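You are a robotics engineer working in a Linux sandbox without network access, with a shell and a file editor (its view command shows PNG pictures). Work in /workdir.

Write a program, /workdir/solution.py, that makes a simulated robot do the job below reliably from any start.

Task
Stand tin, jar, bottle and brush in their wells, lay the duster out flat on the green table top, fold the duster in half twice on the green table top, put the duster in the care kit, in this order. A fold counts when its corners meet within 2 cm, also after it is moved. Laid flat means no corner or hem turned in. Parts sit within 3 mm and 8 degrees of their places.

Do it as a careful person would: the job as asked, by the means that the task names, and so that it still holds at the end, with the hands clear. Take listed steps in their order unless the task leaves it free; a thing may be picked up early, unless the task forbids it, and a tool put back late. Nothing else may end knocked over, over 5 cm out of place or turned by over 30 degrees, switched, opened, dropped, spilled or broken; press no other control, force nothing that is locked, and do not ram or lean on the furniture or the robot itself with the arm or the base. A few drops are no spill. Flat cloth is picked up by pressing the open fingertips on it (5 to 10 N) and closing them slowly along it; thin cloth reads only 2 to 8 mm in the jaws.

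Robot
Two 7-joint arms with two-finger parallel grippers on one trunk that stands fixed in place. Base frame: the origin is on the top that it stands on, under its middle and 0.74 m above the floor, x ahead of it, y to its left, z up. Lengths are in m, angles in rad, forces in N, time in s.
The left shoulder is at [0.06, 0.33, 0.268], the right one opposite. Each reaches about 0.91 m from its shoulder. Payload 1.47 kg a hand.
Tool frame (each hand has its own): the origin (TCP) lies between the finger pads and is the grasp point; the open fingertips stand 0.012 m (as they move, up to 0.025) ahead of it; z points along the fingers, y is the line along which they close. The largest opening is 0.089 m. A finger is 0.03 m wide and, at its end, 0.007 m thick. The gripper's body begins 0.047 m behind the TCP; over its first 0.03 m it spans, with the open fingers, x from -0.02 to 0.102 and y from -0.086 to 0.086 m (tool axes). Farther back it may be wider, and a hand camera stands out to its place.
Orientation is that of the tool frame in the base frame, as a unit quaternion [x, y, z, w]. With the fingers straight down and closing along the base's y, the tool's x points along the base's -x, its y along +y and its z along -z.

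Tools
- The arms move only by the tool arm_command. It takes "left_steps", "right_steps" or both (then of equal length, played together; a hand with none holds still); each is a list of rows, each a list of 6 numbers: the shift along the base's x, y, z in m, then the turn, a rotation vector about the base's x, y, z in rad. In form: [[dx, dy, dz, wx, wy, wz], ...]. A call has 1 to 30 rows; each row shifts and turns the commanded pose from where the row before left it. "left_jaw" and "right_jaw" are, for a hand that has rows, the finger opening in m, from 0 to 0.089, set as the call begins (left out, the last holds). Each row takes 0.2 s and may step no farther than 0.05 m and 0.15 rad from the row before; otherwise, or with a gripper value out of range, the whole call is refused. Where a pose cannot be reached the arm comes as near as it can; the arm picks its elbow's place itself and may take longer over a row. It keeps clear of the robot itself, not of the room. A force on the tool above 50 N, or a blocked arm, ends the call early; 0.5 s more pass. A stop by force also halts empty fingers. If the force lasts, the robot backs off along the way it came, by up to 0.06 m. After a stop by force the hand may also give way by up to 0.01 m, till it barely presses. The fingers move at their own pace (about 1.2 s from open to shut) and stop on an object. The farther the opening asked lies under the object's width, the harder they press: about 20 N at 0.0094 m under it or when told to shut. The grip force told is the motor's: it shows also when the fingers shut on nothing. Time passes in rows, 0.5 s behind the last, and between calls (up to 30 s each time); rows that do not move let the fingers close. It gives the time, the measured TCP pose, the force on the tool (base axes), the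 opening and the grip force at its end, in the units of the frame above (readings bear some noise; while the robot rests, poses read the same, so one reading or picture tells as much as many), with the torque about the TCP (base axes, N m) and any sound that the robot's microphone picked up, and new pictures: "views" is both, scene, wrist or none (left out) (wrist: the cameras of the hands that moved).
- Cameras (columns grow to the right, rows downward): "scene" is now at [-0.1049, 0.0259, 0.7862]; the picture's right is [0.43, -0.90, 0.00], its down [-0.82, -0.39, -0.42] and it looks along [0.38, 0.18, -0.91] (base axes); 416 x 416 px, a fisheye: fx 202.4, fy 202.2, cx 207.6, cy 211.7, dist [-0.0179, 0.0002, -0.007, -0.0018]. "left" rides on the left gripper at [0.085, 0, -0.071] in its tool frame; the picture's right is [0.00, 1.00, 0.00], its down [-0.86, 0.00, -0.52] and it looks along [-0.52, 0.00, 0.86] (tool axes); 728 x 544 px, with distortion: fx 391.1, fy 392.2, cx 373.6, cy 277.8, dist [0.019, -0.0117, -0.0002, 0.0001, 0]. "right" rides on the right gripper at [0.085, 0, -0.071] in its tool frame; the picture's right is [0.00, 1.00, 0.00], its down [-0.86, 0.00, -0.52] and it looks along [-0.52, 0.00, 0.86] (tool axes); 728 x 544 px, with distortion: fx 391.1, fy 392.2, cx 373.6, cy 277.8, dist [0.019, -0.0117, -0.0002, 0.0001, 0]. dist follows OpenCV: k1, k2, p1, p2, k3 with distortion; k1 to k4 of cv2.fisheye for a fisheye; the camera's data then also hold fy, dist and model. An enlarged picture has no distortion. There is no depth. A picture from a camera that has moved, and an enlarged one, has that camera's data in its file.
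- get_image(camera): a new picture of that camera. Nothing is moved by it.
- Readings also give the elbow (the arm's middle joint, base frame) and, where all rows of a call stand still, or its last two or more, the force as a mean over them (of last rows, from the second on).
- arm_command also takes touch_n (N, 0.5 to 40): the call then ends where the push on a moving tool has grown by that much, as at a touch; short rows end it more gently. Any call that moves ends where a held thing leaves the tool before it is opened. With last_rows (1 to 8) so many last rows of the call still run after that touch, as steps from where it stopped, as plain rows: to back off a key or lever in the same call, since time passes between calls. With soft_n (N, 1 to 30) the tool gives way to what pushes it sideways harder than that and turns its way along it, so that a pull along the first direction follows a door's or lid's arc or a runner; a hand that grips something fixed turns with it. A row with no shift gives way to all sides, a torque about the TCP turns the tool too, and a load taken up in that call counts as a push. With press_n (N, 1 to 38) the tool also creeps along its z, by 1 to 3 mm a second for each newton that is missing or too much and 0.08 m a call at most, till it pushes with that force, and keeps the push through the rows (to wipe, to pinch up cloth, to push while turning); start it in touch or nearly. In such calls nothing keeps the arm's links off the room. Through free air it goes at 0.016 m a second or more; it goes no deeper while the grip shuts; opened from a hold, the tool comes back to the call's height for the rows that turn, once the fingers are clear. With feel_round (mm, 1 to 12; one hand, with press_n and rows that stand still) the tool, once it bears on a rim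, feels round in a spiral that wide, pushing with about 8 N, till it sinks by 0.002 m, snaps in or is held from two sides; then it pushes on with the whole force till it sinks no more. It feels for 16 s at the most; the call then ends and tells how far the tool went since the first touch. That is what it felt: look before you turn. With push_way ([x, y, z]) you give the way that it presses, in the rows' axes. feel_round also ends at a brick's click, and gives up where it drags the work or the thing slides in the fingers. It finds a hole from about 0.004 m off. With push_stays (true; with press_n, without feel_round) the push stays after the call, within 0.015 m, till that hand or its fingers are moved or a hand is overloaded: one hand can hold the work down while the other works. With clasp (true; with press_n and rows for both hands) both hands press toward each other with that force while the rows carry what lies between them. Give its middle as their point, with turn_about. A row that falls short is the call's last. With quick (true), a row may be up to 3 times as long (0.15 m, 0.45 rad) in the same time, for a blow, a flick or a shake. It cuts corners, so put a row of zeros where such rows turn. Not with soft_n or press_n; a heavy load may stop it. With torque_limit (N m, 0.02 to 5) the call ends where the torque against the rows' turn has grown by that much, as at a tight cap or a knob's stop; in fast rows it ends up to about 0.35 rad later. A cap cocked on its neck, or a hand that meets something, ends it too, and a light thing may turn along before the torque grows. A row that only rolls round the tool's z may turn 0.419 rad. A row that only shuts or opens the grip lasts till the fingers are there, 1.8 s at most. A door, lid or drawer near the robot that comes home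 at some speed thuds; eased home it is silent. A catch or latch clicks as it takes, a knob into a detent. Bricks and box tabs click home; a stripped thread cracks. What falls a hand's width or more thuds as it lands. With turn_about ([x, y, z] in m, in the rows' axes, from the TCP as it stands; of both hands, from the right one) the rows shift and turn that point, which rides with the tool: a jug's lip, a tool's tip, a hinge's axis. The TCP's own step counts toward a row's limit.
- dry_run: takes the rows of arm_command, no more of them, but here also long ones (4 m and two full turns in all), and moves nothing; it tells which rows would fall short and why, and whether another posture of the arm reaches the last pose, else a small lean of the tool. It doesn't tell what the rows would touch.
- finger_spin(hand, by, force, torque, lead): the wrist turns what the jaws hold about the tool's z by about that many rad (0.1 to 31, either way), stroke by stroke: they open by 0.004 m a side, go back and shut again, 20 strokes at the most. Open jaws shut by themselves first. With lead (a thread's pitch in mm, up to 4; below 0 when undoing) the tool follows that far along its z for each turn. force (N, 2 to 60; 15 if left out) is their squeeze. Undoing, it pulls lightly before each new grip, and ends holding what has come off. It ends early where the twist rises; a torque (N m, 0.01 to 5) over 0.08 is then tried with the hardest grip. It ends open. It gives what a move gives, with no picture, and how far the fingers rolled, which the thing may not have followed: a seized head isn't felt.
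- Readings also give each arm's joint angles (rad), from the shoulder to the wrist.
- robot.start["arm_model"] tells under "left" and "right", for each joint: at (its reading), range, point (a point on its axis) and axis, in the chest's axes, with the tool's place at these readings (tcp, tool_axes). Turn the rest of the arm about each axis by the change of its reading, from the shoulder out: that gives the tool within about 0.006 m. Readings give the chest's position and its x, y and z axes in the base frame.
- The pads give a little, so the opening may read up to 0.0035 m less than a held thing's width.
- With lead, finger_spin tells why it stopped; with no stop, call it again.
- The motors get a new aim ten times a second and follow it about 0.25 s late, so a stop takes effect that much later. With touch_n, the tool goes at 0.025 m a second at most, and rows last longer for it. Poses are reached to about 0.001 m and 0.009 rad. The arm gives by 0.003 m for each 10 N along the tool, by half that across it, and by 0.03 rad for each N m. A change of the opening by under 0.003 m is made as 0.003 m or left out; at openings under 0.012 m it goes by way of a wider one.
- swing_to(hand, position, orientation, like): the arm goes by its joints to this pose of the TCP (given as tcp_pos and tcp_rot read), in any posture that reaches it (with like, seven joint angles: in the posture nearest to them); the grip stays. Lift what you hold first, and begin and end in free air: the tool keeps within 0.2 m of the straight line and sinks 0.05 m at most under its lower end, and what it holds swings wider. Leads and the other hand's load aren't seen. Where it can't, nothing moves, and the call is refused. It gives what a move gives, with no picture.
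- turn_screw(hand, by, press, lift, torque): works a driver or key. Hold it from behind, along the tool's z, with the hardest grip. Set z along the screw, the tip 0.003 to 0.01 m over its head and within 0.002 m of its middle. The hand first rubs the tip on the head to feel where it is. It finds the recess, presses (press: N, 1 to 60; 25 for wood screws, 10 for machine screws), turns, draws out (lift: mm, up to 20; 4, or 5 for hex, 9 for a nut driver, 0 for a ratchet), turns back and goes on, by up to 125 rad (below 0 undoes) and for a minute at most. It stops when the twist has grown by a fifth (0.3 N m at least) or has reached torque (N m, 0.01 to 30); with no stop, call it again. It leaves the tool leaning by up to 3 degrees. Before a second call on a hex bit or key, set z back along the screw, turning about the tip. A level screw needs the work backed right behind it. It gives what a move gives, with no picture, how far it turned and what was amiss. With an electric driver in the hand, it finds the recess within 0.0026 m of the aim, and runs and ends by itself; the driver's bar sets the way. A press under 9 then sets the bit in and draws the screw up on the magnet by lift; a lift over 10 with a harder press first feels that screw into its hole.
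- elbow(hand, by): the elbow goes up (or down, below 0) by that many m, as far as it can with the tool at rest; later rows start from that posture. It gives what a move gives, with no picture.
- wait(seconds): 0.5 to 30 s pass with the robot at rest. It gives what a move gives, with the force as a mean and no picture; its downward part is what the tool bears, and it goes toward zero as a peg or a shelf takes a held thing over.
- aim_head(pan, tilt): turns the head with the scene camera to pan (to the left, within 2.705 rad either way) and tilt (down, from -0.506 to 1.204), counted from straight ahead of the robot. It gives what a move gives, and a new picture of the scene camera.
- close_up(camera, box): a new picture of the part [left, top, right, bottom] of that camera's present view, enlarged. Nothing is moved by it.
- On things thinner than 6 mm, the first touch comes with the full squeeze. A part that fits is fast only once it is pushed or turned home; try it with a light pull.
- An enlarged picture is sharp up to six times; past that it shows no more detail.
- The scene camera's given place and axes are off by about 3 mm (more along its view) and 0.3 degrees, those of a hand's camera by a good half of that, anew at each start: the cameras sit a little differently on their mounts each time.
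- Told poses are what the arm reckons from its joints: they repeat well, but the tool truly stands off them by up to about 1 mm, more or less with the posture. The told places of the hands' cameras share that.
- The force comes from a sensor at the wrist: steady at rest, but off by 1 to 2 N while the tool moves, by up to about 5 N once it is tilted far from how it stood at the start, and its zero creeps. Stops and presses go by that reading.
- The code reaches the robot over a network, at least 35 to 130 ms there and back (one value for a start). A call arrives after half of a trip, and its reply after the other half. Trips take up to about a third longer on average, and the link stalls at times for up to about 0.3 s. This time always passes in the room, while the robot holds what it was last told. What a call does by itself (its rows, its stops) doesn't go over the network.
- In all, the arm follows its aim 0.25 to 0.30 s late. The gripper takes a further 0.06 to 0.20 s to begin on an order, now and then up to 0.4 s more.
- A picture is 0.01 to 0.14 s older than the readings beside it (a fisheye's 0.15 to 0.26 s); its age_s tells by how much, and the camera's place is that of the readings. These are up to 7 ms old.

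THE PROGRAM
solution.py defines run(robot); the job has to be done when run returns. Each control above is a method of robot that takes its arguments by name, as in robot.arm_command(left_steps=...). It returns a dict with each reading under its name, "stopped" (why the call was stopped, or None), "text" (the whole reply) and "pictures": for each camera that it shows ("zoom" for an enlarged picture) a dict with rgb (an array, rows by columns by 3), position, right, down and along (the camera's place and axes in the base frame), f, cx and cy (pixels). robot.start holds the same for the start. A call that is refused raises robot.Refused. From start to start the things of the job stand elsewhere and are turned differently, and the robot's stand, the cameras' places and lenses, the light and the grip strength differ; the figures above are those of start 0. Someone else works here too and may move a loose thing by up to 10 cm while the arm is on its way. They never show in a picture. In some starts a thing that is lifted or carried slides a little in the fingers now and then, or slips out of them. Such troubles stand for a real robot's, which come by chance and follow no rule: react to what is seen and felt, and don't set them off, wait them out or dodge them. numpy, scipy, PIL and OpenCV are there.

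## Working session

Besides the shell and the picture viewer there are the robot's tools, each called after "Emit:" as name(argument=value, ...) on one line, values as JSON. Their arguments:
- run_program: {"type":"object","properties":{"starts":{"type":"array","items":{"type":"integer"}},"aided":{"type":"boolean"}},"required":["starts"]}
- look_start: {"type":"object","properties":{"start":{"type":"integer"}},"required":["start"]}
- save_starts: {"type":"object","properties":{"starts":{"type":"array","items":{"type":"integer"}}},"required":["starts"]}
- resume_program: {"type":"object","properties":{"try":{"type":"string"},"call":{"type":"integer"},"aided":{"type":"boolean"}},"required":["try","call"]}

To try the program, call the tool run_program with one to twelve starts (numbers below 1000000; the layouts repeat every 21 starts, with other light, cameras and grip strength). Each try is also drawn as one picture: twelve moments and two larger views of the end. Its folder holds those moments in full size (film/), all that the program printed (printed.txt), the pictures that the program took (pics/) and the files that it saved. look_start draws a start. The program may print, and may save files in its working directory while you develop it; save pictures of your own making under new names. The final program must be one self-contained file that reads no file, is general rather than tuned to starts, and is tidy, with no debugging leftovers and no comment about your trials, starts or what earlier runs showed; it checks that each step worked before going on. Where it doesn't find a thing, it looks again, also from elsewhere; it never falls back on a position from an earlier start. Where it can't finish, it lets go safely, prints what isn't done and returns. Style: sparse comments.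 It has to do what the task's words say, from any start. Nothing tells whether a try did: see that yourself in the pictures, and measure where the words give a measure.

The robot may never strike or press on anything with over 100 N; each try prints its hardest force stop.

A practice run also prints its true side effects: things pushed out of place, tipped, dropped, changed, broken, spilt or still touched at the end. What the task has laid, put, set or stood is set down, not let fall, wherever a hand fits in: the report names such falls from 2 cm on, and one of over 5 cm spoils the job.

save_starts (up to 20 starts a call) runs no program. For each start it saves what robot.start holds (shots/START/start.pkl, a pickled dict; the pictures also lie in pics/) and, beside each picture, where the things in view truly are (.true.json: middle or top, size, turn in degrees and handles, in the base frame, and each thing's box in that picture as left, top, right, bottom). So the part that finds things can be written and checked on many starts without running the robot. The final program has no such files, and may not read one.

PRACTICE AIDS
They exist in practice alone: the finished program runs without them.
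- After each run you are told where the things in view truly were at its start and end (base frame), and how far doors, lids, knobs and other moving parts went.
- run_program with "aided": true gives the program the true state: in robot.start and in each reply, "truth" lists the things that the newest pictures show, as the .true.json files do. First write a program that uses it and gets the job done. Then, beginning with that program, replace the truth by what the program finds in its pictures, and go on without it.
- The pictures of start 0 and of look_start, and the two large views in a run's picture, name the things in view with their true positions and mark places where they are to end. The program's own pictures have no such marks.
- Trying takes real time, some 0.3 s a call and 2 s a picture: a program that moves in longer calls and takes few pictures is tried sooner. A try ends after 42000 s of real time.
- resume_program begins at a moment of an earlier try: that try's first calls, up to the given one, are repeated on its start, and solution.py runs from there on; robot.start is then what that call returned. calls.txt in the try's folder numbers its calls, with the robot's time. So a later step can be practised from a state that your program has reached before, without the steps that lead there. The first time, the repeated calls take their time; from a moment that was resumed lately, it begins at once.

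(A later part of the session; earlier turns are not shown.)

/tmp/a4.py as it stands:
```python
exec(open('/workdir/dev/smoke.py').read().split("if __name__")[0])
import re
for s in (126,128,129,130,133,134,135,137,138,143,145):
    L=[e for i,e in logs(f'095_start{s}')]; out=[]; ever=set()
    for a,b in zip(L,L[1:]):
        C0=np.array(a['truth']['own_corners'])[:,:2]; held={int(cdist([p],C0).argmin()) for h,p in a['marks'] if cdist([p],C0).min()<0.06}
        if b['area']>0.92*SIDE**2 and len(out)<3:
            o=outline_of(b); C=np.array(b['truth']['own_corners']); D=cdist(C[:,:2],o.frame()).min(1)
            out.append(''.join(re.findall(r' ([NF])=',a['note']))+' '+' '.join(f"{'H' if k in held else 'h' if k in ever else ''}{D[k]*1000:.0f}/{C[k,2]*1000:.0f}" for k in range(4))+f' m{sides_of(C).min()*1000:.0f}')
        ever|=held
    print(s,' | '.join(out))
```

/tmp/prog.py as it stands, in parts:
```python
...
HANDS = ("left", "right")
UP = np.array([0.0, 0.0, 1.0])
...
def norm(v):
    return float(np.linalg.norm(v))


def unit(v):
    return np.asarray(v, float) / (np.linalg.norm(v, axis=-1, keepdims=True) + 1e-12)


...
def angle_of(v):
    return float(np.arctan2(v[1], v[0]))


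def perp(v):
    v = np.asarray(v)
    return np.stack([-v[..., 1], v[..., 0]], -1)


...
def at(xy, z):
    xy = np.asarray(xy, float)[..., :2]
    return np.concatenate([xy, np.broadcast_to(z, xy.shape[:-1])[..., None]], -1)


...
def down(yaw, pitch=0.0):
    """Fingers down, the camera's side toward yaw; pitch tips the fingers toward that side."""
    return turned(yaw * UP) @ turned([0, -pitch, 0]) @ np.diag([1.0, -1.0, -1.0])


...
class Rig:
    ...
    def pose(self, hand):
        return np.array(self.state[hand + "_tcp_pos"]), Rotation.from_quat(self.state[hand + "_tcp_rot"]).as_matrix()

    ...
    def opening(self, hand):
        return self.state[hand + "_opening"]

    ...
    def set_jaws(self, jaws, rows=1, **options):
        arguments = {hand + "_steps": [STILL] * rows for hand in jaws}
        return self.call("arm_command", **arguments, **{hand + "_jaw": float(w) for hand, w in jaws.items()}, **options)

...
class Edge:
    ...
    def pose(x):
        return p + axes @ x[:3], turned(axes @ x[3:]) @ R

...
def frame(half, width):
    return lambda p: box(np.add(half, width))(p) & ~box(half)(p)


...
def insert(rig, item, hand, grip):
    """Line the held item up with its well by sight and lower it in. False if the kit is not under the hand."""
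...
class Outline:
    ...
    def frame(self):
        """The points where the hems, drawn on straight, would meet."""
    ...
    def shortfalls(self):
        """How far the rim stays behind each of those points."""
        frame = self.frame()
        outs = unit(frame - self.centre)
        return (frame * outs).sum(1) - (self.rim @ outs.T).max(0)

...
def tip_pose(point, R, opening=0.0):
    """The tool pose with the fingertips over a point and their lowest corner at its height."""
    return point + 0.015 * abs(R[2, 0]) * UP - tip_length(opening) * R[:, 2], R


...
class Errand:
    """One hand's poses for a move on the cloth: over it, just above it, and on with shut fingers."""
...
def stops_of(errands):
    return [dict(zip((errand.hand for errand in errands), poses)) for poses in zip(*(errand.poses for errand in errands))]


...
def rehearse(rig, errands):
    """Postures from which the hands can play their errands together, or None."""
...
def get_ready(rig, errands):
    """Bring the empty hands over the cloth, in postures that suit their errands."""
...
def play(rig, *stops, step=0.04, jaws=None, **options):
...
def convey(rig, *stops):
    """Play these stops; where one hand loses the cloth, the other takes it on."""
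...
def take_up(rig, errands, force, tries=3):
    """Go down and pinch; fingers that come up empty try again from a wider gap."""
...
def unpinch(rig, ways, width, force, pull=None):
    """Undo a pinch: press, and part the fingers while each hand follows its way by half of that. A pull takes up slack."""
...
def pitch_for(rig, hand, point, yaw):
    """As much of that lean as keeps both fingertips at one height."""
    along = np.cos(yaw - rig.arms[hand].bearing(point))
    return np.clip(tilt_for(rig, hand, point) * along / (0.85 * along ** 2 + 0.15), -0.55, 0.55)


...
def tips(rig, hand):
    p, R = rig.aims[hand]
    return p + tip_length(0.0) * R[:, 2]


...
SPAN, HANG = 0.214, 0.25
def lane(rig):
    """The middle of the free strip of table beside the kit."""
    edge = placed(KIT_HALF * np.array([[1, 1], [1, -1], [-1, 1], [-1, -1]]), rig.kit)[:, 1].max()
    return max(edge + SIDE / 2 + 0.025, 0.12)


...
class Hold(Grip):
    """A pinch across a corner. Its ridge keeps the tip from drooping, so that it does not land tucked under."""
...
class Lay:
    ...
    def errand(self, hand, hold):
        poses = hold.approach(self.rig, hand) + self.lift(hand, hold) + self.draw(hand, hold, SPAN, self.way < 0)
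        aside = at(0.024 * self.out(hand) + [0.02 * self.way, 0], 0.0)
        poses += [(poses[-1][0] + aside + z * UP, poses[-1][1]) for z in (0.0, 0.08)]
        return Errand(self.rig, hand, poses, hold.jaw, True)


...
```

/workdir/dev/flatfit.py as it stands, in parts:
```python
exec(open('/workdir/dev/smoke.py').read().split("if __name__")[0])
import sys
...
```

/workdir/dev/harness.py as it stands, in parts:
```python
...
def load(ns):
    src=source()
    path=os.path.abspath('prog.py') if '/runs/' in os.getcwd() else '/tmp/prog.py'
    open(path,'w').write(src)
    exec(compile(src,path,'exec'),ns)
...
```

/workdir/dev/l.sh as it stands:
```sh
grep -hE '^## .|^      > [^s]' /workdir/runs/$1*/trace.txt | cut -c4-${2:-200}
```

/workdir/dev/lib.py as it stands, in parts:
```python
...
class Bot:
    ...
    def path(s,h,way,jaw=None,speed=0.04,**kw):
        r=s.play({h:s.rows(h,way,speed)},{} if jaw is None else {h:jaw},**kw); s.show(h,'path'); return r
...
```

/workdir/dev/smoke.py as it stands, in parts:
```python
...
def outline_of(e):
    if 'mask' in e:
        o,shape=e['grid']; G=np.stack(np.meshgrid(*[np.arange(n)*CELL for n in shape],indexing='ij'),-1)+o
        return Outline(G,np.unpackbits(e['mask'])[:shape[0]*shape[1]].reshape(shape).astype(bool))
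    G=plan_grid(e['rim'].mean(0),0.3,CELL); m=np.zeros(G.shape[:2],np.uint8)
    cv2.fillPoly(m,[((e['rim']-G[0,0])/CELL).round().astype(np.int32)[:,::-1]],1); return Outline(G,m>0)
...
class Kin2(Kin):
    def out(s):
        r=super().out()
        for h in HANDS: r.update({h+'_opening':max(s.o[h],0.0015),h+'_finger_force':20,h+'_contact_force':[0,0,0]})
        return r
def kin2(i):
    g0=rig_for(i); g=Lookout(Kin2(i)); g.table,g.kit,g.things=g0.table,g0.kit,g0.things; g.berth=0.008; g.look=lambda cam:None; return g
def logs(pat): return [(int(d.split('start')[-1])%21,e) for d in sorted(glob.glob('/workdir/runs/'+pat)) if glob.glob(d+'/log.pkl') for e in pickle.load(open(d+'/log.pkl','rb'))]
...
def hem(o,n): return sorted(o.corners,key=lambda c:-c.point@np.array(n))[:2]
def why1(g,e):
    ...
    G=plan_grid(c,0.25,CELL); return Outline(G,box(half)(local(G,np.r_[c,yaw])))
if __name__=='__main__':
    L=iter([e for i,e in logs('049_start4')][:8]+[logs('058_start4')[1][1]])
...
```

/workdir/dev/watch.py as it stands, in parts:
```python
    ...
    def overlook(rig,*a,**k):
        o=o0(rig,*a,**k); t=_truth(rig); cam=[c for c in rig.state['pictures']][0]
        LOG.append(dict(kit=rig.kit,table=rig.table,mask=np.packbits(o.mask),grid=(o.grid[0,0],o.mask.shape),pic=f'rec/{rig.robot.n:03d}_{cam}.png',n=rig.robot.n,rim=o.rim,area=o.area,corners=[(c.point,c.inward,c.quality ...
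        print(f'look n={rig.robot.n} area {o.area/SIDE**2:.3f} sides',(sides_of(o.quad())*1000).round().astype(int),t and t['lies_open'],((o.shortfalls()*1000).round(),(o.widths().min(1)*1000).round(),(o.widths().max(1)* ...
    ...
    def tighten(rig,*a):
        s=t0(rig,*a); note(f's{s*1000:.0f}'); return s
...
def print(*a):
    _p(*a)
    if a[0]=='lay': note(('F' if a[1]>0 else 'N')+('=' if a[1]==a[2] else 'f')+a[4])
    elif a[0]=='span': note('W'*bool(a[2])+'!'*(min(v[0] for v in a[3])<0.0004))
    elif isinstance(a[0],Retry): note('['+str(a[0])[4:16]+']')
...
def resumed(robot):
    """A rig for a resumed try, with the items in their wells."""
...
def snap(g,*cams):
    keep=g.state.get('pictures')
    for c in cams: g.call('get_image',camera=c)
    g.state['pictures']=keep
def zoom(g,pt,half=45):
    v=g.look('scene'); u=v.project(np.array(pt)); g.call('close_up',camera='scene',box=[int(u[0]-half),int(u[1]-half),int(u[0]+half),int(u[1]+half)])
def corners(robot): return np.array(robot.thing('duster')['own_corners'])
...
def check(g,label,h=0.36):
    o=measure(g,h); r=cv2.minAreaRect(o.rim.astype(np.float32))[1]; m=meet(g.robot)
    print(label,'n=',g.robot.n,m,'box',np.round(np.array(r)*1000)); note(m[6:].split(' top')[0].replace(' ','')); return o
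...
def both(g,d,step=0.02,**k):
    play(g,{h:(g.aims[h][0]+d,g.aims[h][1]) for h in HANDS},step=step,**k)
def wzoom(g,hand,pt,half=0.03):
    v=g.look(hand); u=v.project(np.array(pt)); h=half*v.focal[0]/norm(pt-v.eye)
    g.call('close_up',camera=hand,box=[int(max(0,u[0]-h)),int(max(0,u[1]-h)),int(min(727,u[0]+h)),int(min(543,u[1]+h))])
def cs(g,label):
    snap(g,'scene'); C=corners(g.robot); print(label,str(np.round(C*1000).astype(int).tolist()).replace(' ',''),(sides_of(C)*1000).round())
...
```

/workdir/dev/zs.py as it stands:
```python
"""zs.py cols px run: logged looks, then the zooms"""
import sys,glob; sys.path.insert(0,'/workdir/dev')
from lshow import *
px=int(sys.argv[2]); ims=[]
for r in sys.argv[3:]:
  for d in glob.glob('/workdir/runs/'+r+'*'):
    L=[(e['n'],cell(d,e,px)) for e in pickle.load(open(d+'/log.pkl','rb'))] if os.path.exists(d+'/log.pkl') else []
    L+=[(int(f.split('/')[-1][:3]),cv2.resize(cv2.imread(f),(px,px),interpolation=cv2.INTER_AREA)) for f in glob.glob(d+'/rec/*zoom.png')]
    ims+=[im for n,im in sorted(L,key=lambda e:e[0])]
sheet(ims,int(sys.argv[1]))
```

Emit:
resume_program(try="095_start134", call=244, aided=true)

```text
start 134: the program ran to its end; ended at 503 s after 30 calls; force stops 0; side effects: none; picture: runs/100_start134/film.png
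truly, at the start (base frame, m): care kit middle [0.401, -0.145, 0.015], turned 92.0 degrees; horsehair brush middle [0.06, -0.122, 0.018], turned -6.0 degrees; balm tin middle [0.199, -0.009, 0.014], turned -31.0 degrees; wax jar middle [0.256, -0.354, 0.021], turned 6.0 degrees; lotion bottle middle [0.183, -0.138, 0.042], turned 7.0 degrees; duster middle [0.3, 0.184, 0.02], its own corners [[0.373, 0.084, 0.003], [0.319, 0.184, 0.001], [0.181, 0.221, 0.001], [0.344, 0.189, 0.048]], 20% lying open; green table top top [0.2, 0.062, 0.0], turned 0.0 degrees; care kit top [0.4, -0.095, 0.005], turned 92.0 degrees
truly, at the end (base frame, m): care kit middle [0.401, -0.145, 0.015], turned 92.0 degrees; horsehair brush middle [0.403, -0.244, 0.03], turned -178.0 degrees; balm tin middle [0.466, -0.23, 0.026], turned -96.0 degrees; wax jar middle [0.34, -0.224, 0.033], turned 14.0 degrees; lotion bottle middle [0.34, -0.27, 0.054], turned 41.0 degrees; duster middle [0.351, 0.187, 0.002], its own corners [[0.483, 0.032, 0.01], [0.499, 0.314, 0.01], [0.215, 0.337, 0.012], [0.198, 0.056, 0.009]], 94% lying open; green table top top [0.2, 0.062, 0.0], turned 0.0 degrees; care kit top [0.4, -0.095, 0.005], turned 92.0 degrees
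```

```bash
cd /workdir && sh dev/l.sh 100 300; python dev/zs.py 3 330 100
```

```text
look n=4 area 0.983 sides [282 288 259 284] 0.94 (array([-3., -2.,  1., 20.]), array([279., 284.]), array([285., 291.]))
look n=6 area 0.980 sides [283 286 259 286] 0.94 (array([-6., -2.,  0., 19.]), array([278., 286.]), array([285., 291.]))
hinge [0.4841 0.2992] [0.7496 0.6619] [ 0.  0. -1.]
over [[483, 32, 10], [478, 292, 18], [215, 338, 12], [198, 56, 9]] 0.044
shut [[483, 32, 10], [485, 298, 21], [215, 337, 12], [198, 56, 9]] 0.0015
bent [[483, 32, 10], [418, 239, 50], [215, 337, 12], [198, 56, 9]] 0.0015 [417. 240.  35.]
done [[483, 32, 10], [499, 314, 10], [215, 337, 12], [198, 56, 9]] 0.0396
look n=29 area 0.986 sides [284 285 284 284] 0.94 (array([-5., -2., -1.,  3.]), array([281., 287.]), array([285., 291.]))
end [[483,32,10],[499,314,10],[215,337,12],[198,56,9]] [282. 285. 282. 286.]
```

View /workdir/viz/m.png

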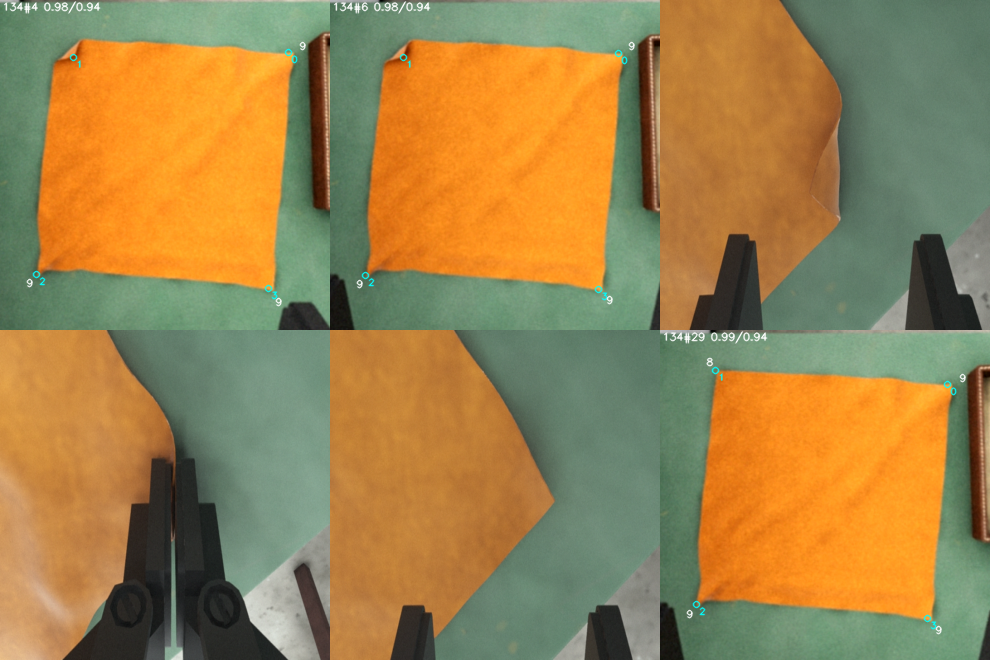

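```bash
cd /workdir && python /tmp/a4.py 2>/dev/null | grep -A22 '^129' | head -30; cat > dev/y2.py <<'E'
import sys; sys.path.insert(0,'/workdir/dev')
import harness,traceback,time; harness.load(globals()); exec(open('/workdir/dev/watch.py').read())
def rel1(g,label,hand=None):
    if hand: wzoom(g,hand,at(g.F-0.03*g.out,0.01),0.055)
    else: snap(g,'scene')
    C=corners(g.robot); d=C[g.k]-at(g.F,0); h=g.hand
    print(label,'along',round(d[:2]@g.out*1000),'side',round(d[:2]@perp(g.out)*1000),'z',round(d[2]*1000),'tip',round((tips(g,h)[:2]-g.F)@g.out*1000),round(tips(g,h)[2]*1000,1),'o',g.opening(h))
def comb(g,o,k,depth,pitch,jaw):
    F=g.F=o.frame()[k]; out=g.out=unit(F-o.centre); g.k=np.linalg.norm(corners(g.robot)[:,:2]-F,axis=1).argmin(); P=F-depth*out
    for hand,flip in itertools.product(HANDS,(1,0)):
        yaw=angle_of(out)+flip*np.pi; R0=down(yaw,pitch_for(g,hand,at(P,0.0),yaw)); R1=down(yaw,pitch*(1-2*flip))
        poses=[tip_pose(at(P,z),R0,w) for z,w in ((0.06,jaw),(0.008,jaw),(0.03,0))]
        poses+=[tip_pose(at(P+t*out,z),R1) for t,z in ((0.0,0.045),(0.0,0.025),(-0.02,0.012),(-0.045,0.004))]+[tip_pose(at(P-0.05*out,z),R0) for z in (0.008,0.09)]
        e=Errand(g,hand,poses,jaw)
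        if get_ready(g,[e]): break
    else: print('no way'); return
    g.hand=hand; print(hand,flip,F,out); S=stops_of([e]); rel1(g,'over',hand); take_up(g,[e],8); rel1(g,'pinched')
    for s in S[3:-1]: play(g,s,step=0.01); rel1(g,'stop')
    unpinch(g,{hand:out*0},jaw,6); rel1(g,'done',hand)
def run(robot):
    robot,g=resumed(robot); g.cloth=np.array([[0.45,0.12]])
    try:
        overlook(g); o=overlook(g); k=o.shortfalls().argmax(); comb(g,o,k,0.082,0.8,0.06)
        o=overlook(g); cs(g,'end')
    except Exception: print('CRASH',traceback.format_exc()[-900:])
E
cp dev/y2.py solution.py; python dev/lshow.py 4 330 095_start129:5:13
```

```text
129 F h4/7 h45/1 H1/1 H3/4 m248 | N h9/1 h12/9 H3/2 H6/3 m240 | N h3/1 h11/9 H5/2 H4/3 m272
130 N h1/8 h4/1 H8/4 H4/1 m285 | N H6/7 h31/1 h7/4 H0/1 m230 | N H5/8 h11/1 h6/6 H38/1 m244
133 N h3/1 h2/1 H2/9 H9/5 m284 | N H3/6 h3/1 h2/7 H19/3 m269 | N H7/7 H28/1 h4/7 h3/5 m230
134 N h1/10 35/18 H10/12 H3/9 m260 | N H1/9 28/19 h5/10 H6/5 m266 | N H6/8 28/19 h5/10 H4/1 m266
135 F H3/4 45/3 h3/2 H7/2 m234 | F h6/3 44/2 H8/1 H5/3 m245 | F h5/1 33/1 H5/1 H1/3 m262
137 N h2/1 h2/4 H6/1 H16/1 m232 | N h2/1 h2/5 H9/1 H9/1 m263 | N H8/6 H14/6 h4/1 h4/1 m270
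138 F H27/-1 11/1 h7/1 H5/12 m256 | N h10/1 3/1 H5/6 H8/12 m279 | N h5/1 H5/3 H10/3 h39/1 m210
143 F h5/13 h18/11 H9/13 H7/0 m255
145 N h2/1 H41/1 H10/1 h13/18 m252
```

View /workdir/viz/m.png

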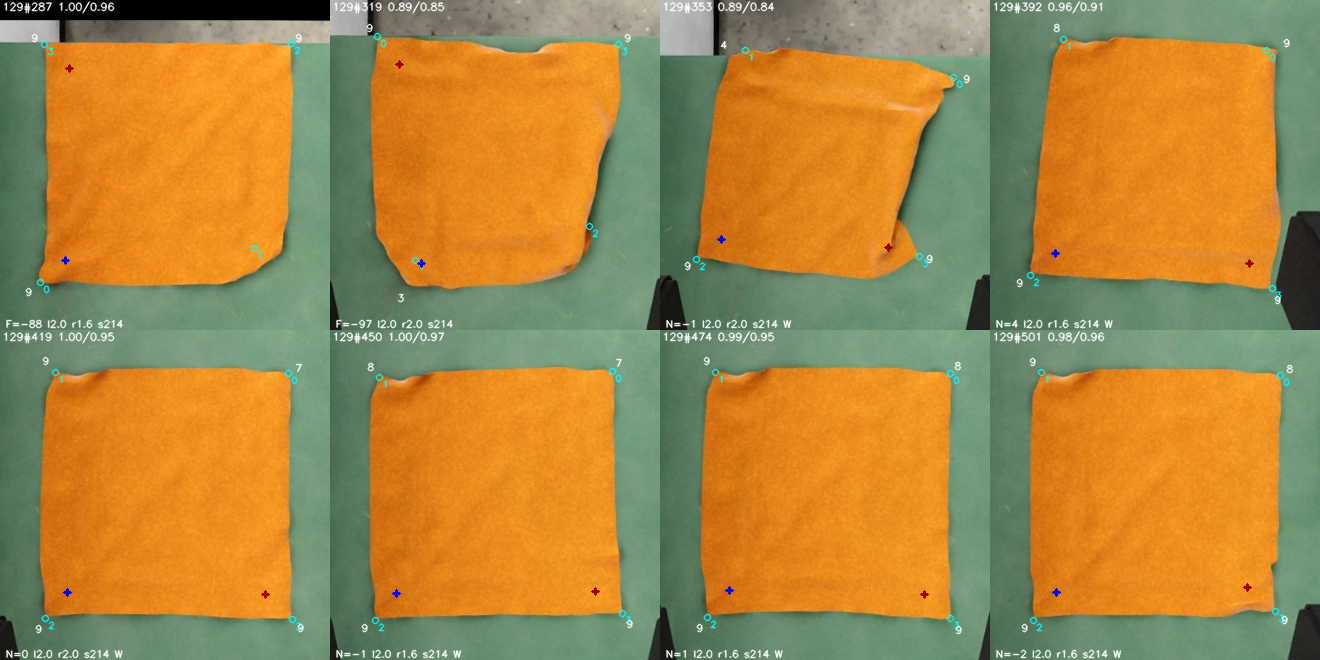

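Emit:
resume_program(try="095_start129", call=287, aided=true)

```text
start 129: the program ran to its end; ended at 604 s after 49 calls; force stops 0; side effects: none; picture: runs/101_start129/film.png
truly, at the start (base frame, m): care kit middle [0.478, -0.285, 0.015], turned 89.0 degrees; horsehair brush middle [0.211, -0.127, 0.018], turned -79.0 degrees; balm tin middle [0.377, -0.03, 0.014], turned -121.0 degrees; wax jar middle [0.25, -0.382, 0.021], turned 120.0 degrees; lotion bottle middle [0.291, -0.199, 0.042], turned 61.0 degrees; duster middle [0.306, 0.143, 0.02], its own corners [[0.325, 0.021, 0.005], [0.303, 0.137, 0.001], [0.211, 0.233, 0.001], [0.363, 0.126, 0.019]], 19% lying open; green table top top [0.25, 0.012, 0.0], turned 0.0 degrees; care kit top [0.479, -0.235, 0.005], turned 89.0 degrees
truly, at the end (base frame, m): care kit middle [0.478, -0.285, 0.015], turned 89.0 degrees; horsehair brush middle [0.476, -0.384, 0.03], turned -1.0 degrees; balm tin middle [0.539, -0.373, 0.026], turned -165.0 degrees; wax jar middle [0.413, -0.362, 0.033], turned 135.0 degrees; lotion bottle middle [0.411, -0.408, 0.054], turned -59.0 degrees; duster middle [0.445, 0.117, 0.006], its own corners [[0.296, 0.244, 0.006], [0.392, 0.053, 0.001], [0.536, -0.053, 0.001], [0.579, 0.236, 0.004]], 70% lying open; green table top top [0.25, 0.012, 0.0], turned 0.0 degrees; care kit top [0.479, -0.235, 0.005], turned 89.0 degrees
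```

```bash
cd /workdir && sh dev/l.sh 101 300; python dev/zs.py 5 300 101
```

```text
look n=2 area 0.993 sides [285 249 289 282] 0.96 (array([-5., 17.,  6.,  5.]), array([268., 284.]), array([290., 294.]))
look n=4 area 0.991 sides [282 252 289 283] 0.96 (array([-5., 19.,  4.,  4.]), array([269., 282.]), array([290., 293.]))
left 0 [ 0.323  -0.0166] [-0.6877 -0.726 ]
over along -45 side -3 z 1 tip -82 56.6 o 0.0596
pinched n= 21 [0.002]
pinched along -56 side 6 z 13 tip -83 1.7 o 0.002
stop along -52 side 5 z 35 tip -81 26.0 o 0.002
stop along -62 side 8 z 77 tip -82 56.1 o 0.002
stop along -62 side 8 z 55 tip -82 35.7 o 0.002
stop along -69 side -6 z 49 tip -102 22.9 o 0.002
stop along -99 side -14 z 49 tip -127 14.7 o 0.002
stop along -94 side -5 z 6 tip -132 8.1 o 0.002
done along -98 side 2 z 1 tip -132 82.5 o 0.0604
look n=48 area 0.718 sides [238 169 287 281] 0.7 
end [[296,244,6],[392,53,1],[536,-53,1],[579,236,4]] [214. 179. 292. 283.]
```

View /workdir/viz/m.png

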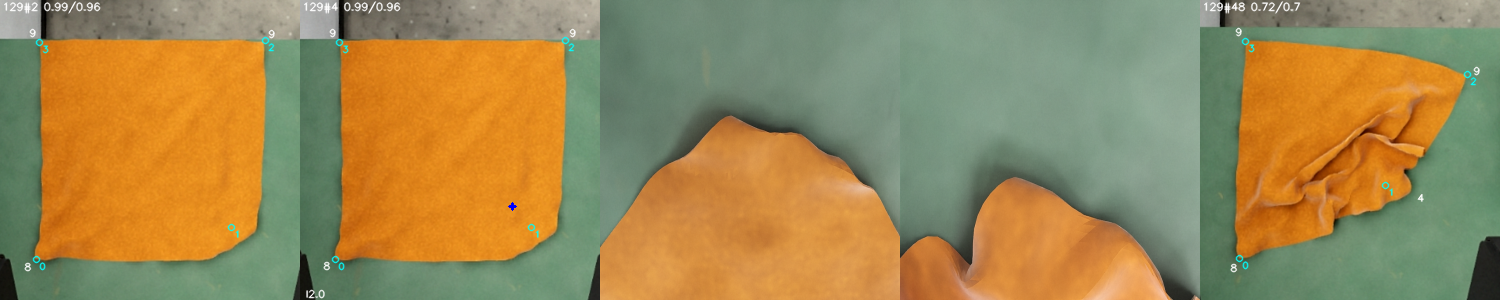

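```bash
cd /workdir && python dev/lshow.py 6 260 095_start128:3:6 095_start130:6:9 095_start133:3:6 095_start138:6:12 095_start137:12:15 095_start135:4:7 095_start128:14:17
```

```text
(no output)
```

View /workdir/viz/m.png

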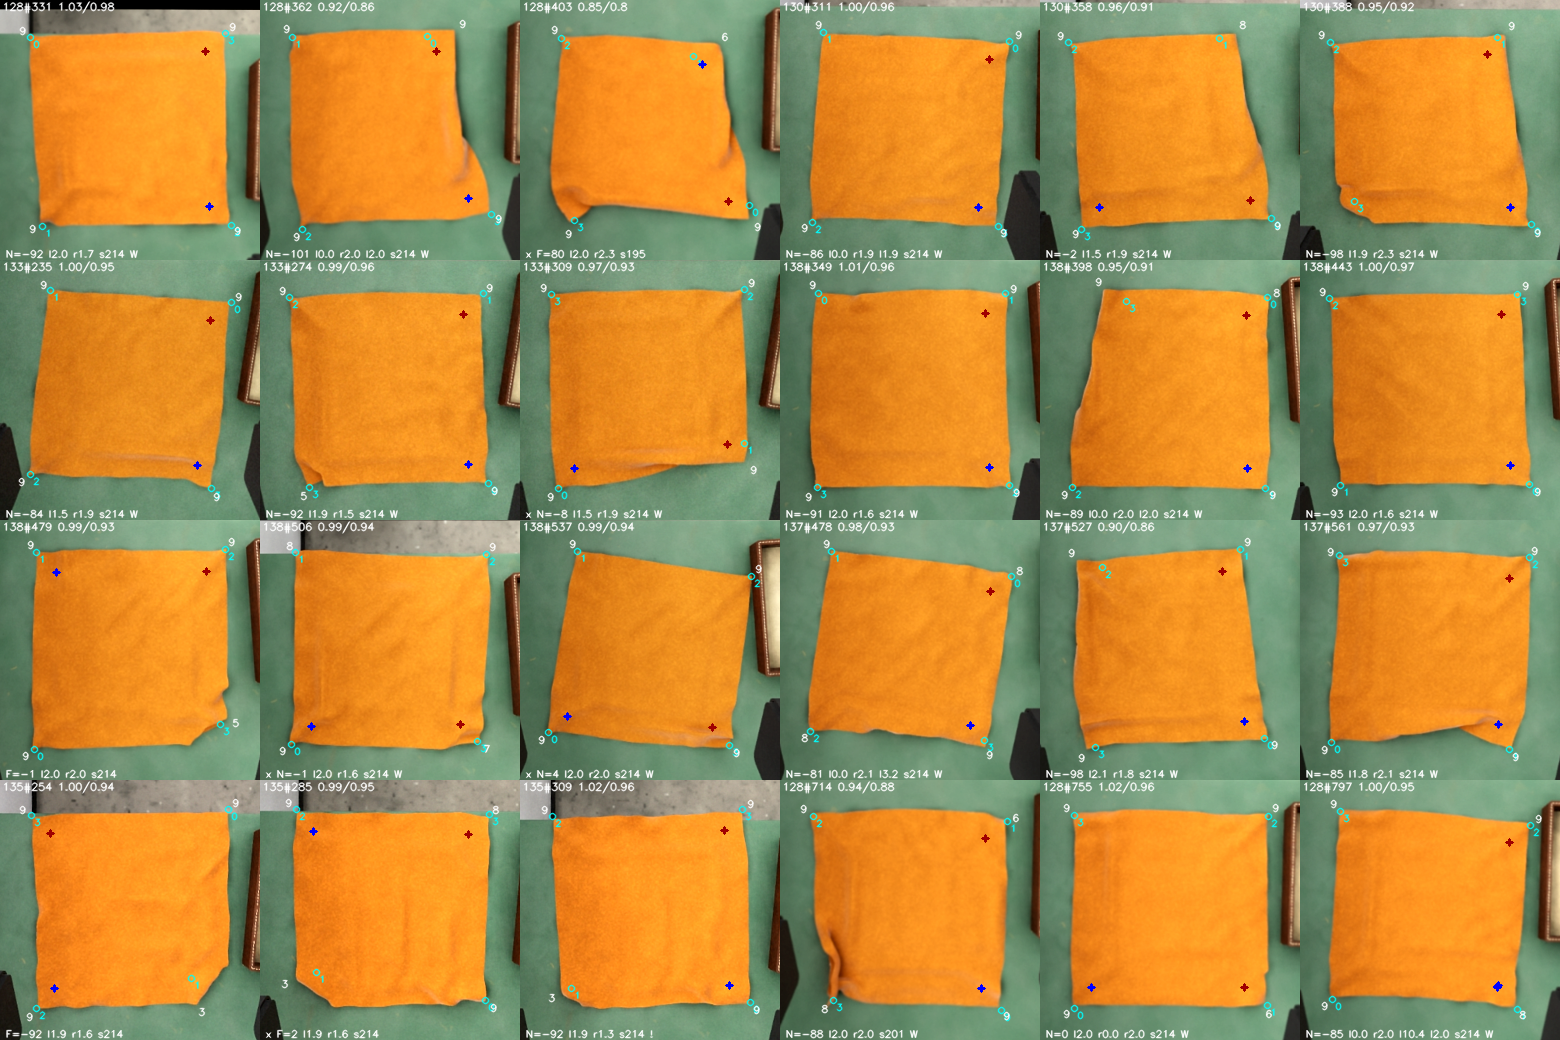

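```bash
cd /workdir && grep -hE '^## (FLAT|CHECK|SLING)' runs/090_*/trace.txt | cut -c4-150 | head -70; ls runs | awk -F_ '{print $1}' | uniq -c | awk '{printf "%s:%s ",$2,$1}'
```

```text
FLAT n= 334 [280. 283. 282. 284.] 1472
SLING [-0.85  0.52] 0.025 362
CHECK strip n= 371 pairs [12, 29] all 299 top 0.021 excess [ 3. 10.] fill 1.01 True
SLING [-1.  0.] 0.0 389
CHECK packet n= 392 pairs [29, 12] all 30 top 0.026 excess [ 7. 11.] fill 1.06 True
FLAT n= 181 [283. 285. 293. 288.] 644
SLING [-0.73  0.68] 0.0 198
CHECK strip n= 201 pairs [15, 23] all 309 top 0.024 excess [ 3. 17.] fill 1.03 False
SLING [-1.  0.] 0.0 218
CHECK packet n= 221 pairs [16, 14] all 39 top 0.031 excess [16. 17.] fill 1.1 False
FLAT n= 577 [285. 293. 288. 284.] 3064
SLING [-0.73  0.68] 0.0 594
CHECK strip n= 603 pairs [17, 10] all 296 top 0.018 excess [ 2. 11.] fill 1.01 True
SLING [1. 0.] 0.0 620
CHECK packet n= 623 pairs [16, 18] all 42 top 0.02 excess [18. 19.] fill 1.14 False
FLAT n= 1412 [278. 291. 284. 284.] 7928
SLING [ 0.73 -0.68] 0.0 1451
FLAT n= 275 [281. 290. 289. 283.] 1134
FLAT n= 907 [278. 288. 287. 283.] 4805
SLING [-0.94  0.34] 0.0 946
CHECK strip n= 949 pairs [20, 20] all 299 top 0.02 excess [ 4. 10.] fill 1.03 True
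SLING [-1.  0.] 0.0 969
CHECK packet n= 972 pairs [52, 15] all 71 top 0.025 excess [10. 42.] fill 1.17 False
FLAT n= 1364 [284. 283. 286. 290.] 7550
SLING [-0.85  0.52] 0.0 1384
CHECK strip n= 1387 pairs [17, 3] all 296 top 0.017 excess [ 5. 10.] fill 1.02 True
SLING [-1.  0.] 0.0 1408
CHECK packet n= 1411 pairs [35, 1] all 38 top 0.027 excess [ 7. 10.] fill 1.07 True
FLAT n= 174 [291. 277. 289. 290.] 518
FLAT n= 299 [278. 277. 272. 274.] 1448
SLING [-0.73  0.68] 0.025 318
CHECK strip n= 329 pairs [28, 22] all 294 top 0.018 excess [6. 4.] fill 1.01 True
SLING [-1.  0.] 0.0 346
CHECK packet n= 349 pairs [28, 17] all 30 top 0.024 excess [6. 7.] fill 1.05 True
FLAT n= 478 [290. 280. 276. 287.] 2525
SLING [ 0.85 -0.52] 0.025 493
CHECK strip n= 496 pairs [21, 21] all 301 top 0.019 excess [ 3. 12.] fill 0.99 True
SLING [-1.  0.] 0.0 512
CHECK packet n= 515 pairs [18, 20] all 34 top 0.026 excess [12. 19.] fill 1.1 False
FLAT n= 681 [283. 289. 290. 285.] 3214
SLING [-0.85  0.52] 0.0 701
CHECK strip n= 704 pairs [26, 14] all 290 top 0.03 excess [5. 6.] fill 1.01 True
SLING [-1.  0.] 0.0 724
CHECK packet n= 727 pairs [37, 40] all 80 top 0.035 excess [17. 21.] fill 1.13 False
FLAT n= 939 [274. 278. 280. 278.] 4898
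SLING [-0.94  0.34] 0.025 955
CHECK strip n= 958 pairs [20, 28] all 296 top 0.019 excess [ 3. 10.] fill 1.03 True
SLING [-1.  0.] 0.0 982
CHECK packet n= 985 pairs [20, 17] all 27 top 0.026 excess [6. 7.] fill 1.04 True
CHECK tray n= 1010 pairs [27, 90] all 93 top 0.039 excess [ 9. 30.] fill 1.01 False
FLAT n= 1226 [273. 276. 293. 286.] 6883
SLING [-0.94  0.34] 0.0 1250
CHECK strip n= 1256 pairs [6, 35] all 303 top 0.021 excess [ 6. 16.] fill 1.05 False
003:1 004:1 005:1 006:1 007:1 008:12 009:1 010:1 011:3 012:6 013:6 014:6 015:1 016:1 017:1 018:1 019:1 020:1 021:1 022:1 023:1 024:1 025:1 026:1 027:1 028:1 029:1 030:1 031:1 032:1 033:1 034:1 035:1 036:1 037:1 038:1 039:1 040:1 041:1 042:1 043:1 044:4 045:1 046:4 047:3 048:3 049:4 050:1 051:1 052:1 053:1 054:1 055:1 056:1 057:1 058:1 059:1 060:6 061:6 062:1 063:1 064:1 065:1 066:1 067:1 068:1 069:1 070:1 071:1 072:1 073:1 074:1 075:1 076:1 077:1 078:1 079:1 080:1 081:1 082:1 083:1 084:1 085:1 086:1 087:1 088:1 089:1 090:12 091:1 092:1 093:1 094:1 095:12 096:1 097:1 098:1 099:1 100:1 101:1 
```

```bash
cd /workdir && cat > dev/y3.py <<'E'
import sys; sys.path.insert(0,'/workdir/dev')
import harness,traceback,time; harness.load(globals()); exec(open('/workdir/dev/watch.py').read())
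def mm(v): return str(np.round(np.array(v)*1000).astype(int).tolist()).replace(' ','')
def st(g,label,z=True,half=45):
    p=np.mean([tips(g,h) for h in HANDS],0)
    zoom(g,p*[1,1,0.5],half) if z else snap(g,'scene')
    print(label,mm(p),mm(corners(g.robot)))
class SLay(Lay):
    def __init__(s,rig,corners):
        super().__init__(rig,corners); s.end=rig.table[1]-0.07 if s.way>0 else 0.33; s.hang=s.end
    def stop(s,hand,hold,t,z,span,d=np.zeros(2)): return s.pose(hand,hold,1,np.array([s.end+s.way*t,lane(s.rig)])+d,z,span)
    FLIP=((0,0.26),(-0.06,0.22),(-0.175,0.11)); BACK=((-0.14,0.105),(-0.09,0.08),(-0.045,0.04),(-0.029,0.012))
    def draw(s,hand,hold,span,wipe): return [s.stop(hand,hold,t,z,span) for t,z in s.FLIP+s.BACK]
def fold1(g,o,way,flips=(1,0),mode='unpinch'):
    pair=sorted(sorted(o.corners,key=lambda c:-c.quality)[:4],key=lambda c:-way*c.point[0])[:2]; cs_=dict(zip(HANDS,sorted(pair,key=lambda c:-c.point[1])))
    lay=SLay(g,cs_); C=corners(g.robot)[:,:2]; held=[np.linalg.norm(C-cs_[h].point,axis=1).argmin() for h in HANDS]
    free=[next(j for j in ((k+1)%4,(k-1)%4) if j not in held) for k in held]
    for fl in itertools.product(flips,flips):
        holds={h:Hold(cs_[h],f) for h,f in zip(HANDS,fl)}; E=[lay.errand(h,holds[h]) for h in HANDS]
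        if get_ready(g,E): break
    else: print('no way'); return
    print('flips',fl,'held',held,'free',free); take_up(g,E,8); convey(g,*stops_of(E)[3:7]); tighten(g,0.19,SPAN); st(g,'hang')
    S=lambda path,d=np.zeros(2):[{h:lay.stop(h,holds[h],t,z,SPAN,d) for h in HANDS} for t,z in path]
    play(g,*S(lay.FLIP),step=0.02); st(g,'flip'); snap(g,'left','right')
    C=corners(g.robot)[free,:2]; d=C.mean(0)-[lay.end,lane(g)]; print('d',mm(d),'width',mm(C[0]-C[1]))
    play(g,*S(lay.BACK[:3],d),step=0.02); st(g,'back'); snap(g,'left','right')
    play(g,*S(lay.BACK[3:],d),step=0.01); st(g,'down',False)
    if mode=='unpinch': unpinch(g,{h:lay.out(h)*0.5 for h in HANDS},0.048,5)
    else:
        g.set_jaws({h:0.03 for h in HANDS}); both(g,0.08*UP)
    st(g,'left',False); C=corners(g.robot); print('held-free',mm(C[held]-C[free])); g.cloth=np.array([[lay.end-0.07*way,lane(g)]])
def run(robot):
    robot,g=resumed(robot); g.berth=0.008; g.cloth=np.array([[0.45,0.12]])
    try:
        overlook(g); o=overlook(g); fold1(g,o,1); check(g,'strip')
    except Exception: print('CRASH',traceback.format_exc()[-900:])
E
cp dev/y3.py solution.py; cat > /tmp/b4.py <<'E'
exec(open('/workdir/dev/smoke.py').read().split("if __name__")[0])
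s=open('/workdir/dev/y3.py').read(); exec(s[s.index('class SLay'):s.index('def fold1')])
e=[e for i,e in logs('095_start130') if e['n']==311][0]; o=outline_of(e); g=kin2(4); g.table,g.kit=e['table'],e['kit']
for way in (1,-1):
    cs_=dict(zip(HANDS,sorted(hem(o,[way,0]),key=lambda c:-c.point[1]))); lay=SLay(g,cs_)
    for fl in itertools.product((1,0),(1,0)):
        E=[lay.errand(h,Hold(cs_[h],f)) for h,f in zip(HANDS,fl)]
        print(way,fl,rehearse(g,E) is not None,[why1(g,x)[:50] for x in E])
E
python /tmp/b4.py
```

```text
1 (1, 1) True ['0.8:ok 1.0:ok 0.5:ok', '-0.0:ok -0.3:ok 0.3:ok']
1 (1, 0) True ['0.8:ok 1.0:ok 0.5:ok', '0.0:ok -0.3:ok 0.3:ok']
1 (0, 1) True ['0.8:ok 1.0:ok 0.5:ok', '-0.0:ok -0.3:ok 0.3:ok']
1 (0, 0) True ['0.8:ok 1.0:ok 0.5:ok', '0.0:ok -0.3:ok 0.3:ok']
-1 (1, 1) True ['0.8:q@9[-1.1 -0.2  2.3] 1.0:q@9[-1.2 -0.2  2.3] 0.', '0.0:ok -0.3:ok 0.3:ok']
-1 (1, 0) False ['0.8:q@9[-1.1 -0.2  2.3] 1.0:q@9[-1.2 -0.2  2.3] 0.', '-0.3:slack@26 0.3:slack@16 -0.7:slack@20']
-1 (0, 1) True ['0.8:q@9[-1.1 -0.2  2.3] 1.0:q@9[-1.2 -0.2  2.3] 0.', '0.0:ok -0.3:ok 0.3:ok']
-1 (0, 0) False ['0.8:q@9[-1.1 -0.2  2.3] 1.0:q@9[-1.2 -0.2  2.3] 0.', '-0.3:slack@26 0.3:slack@16 -0.7:slack@20']
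```

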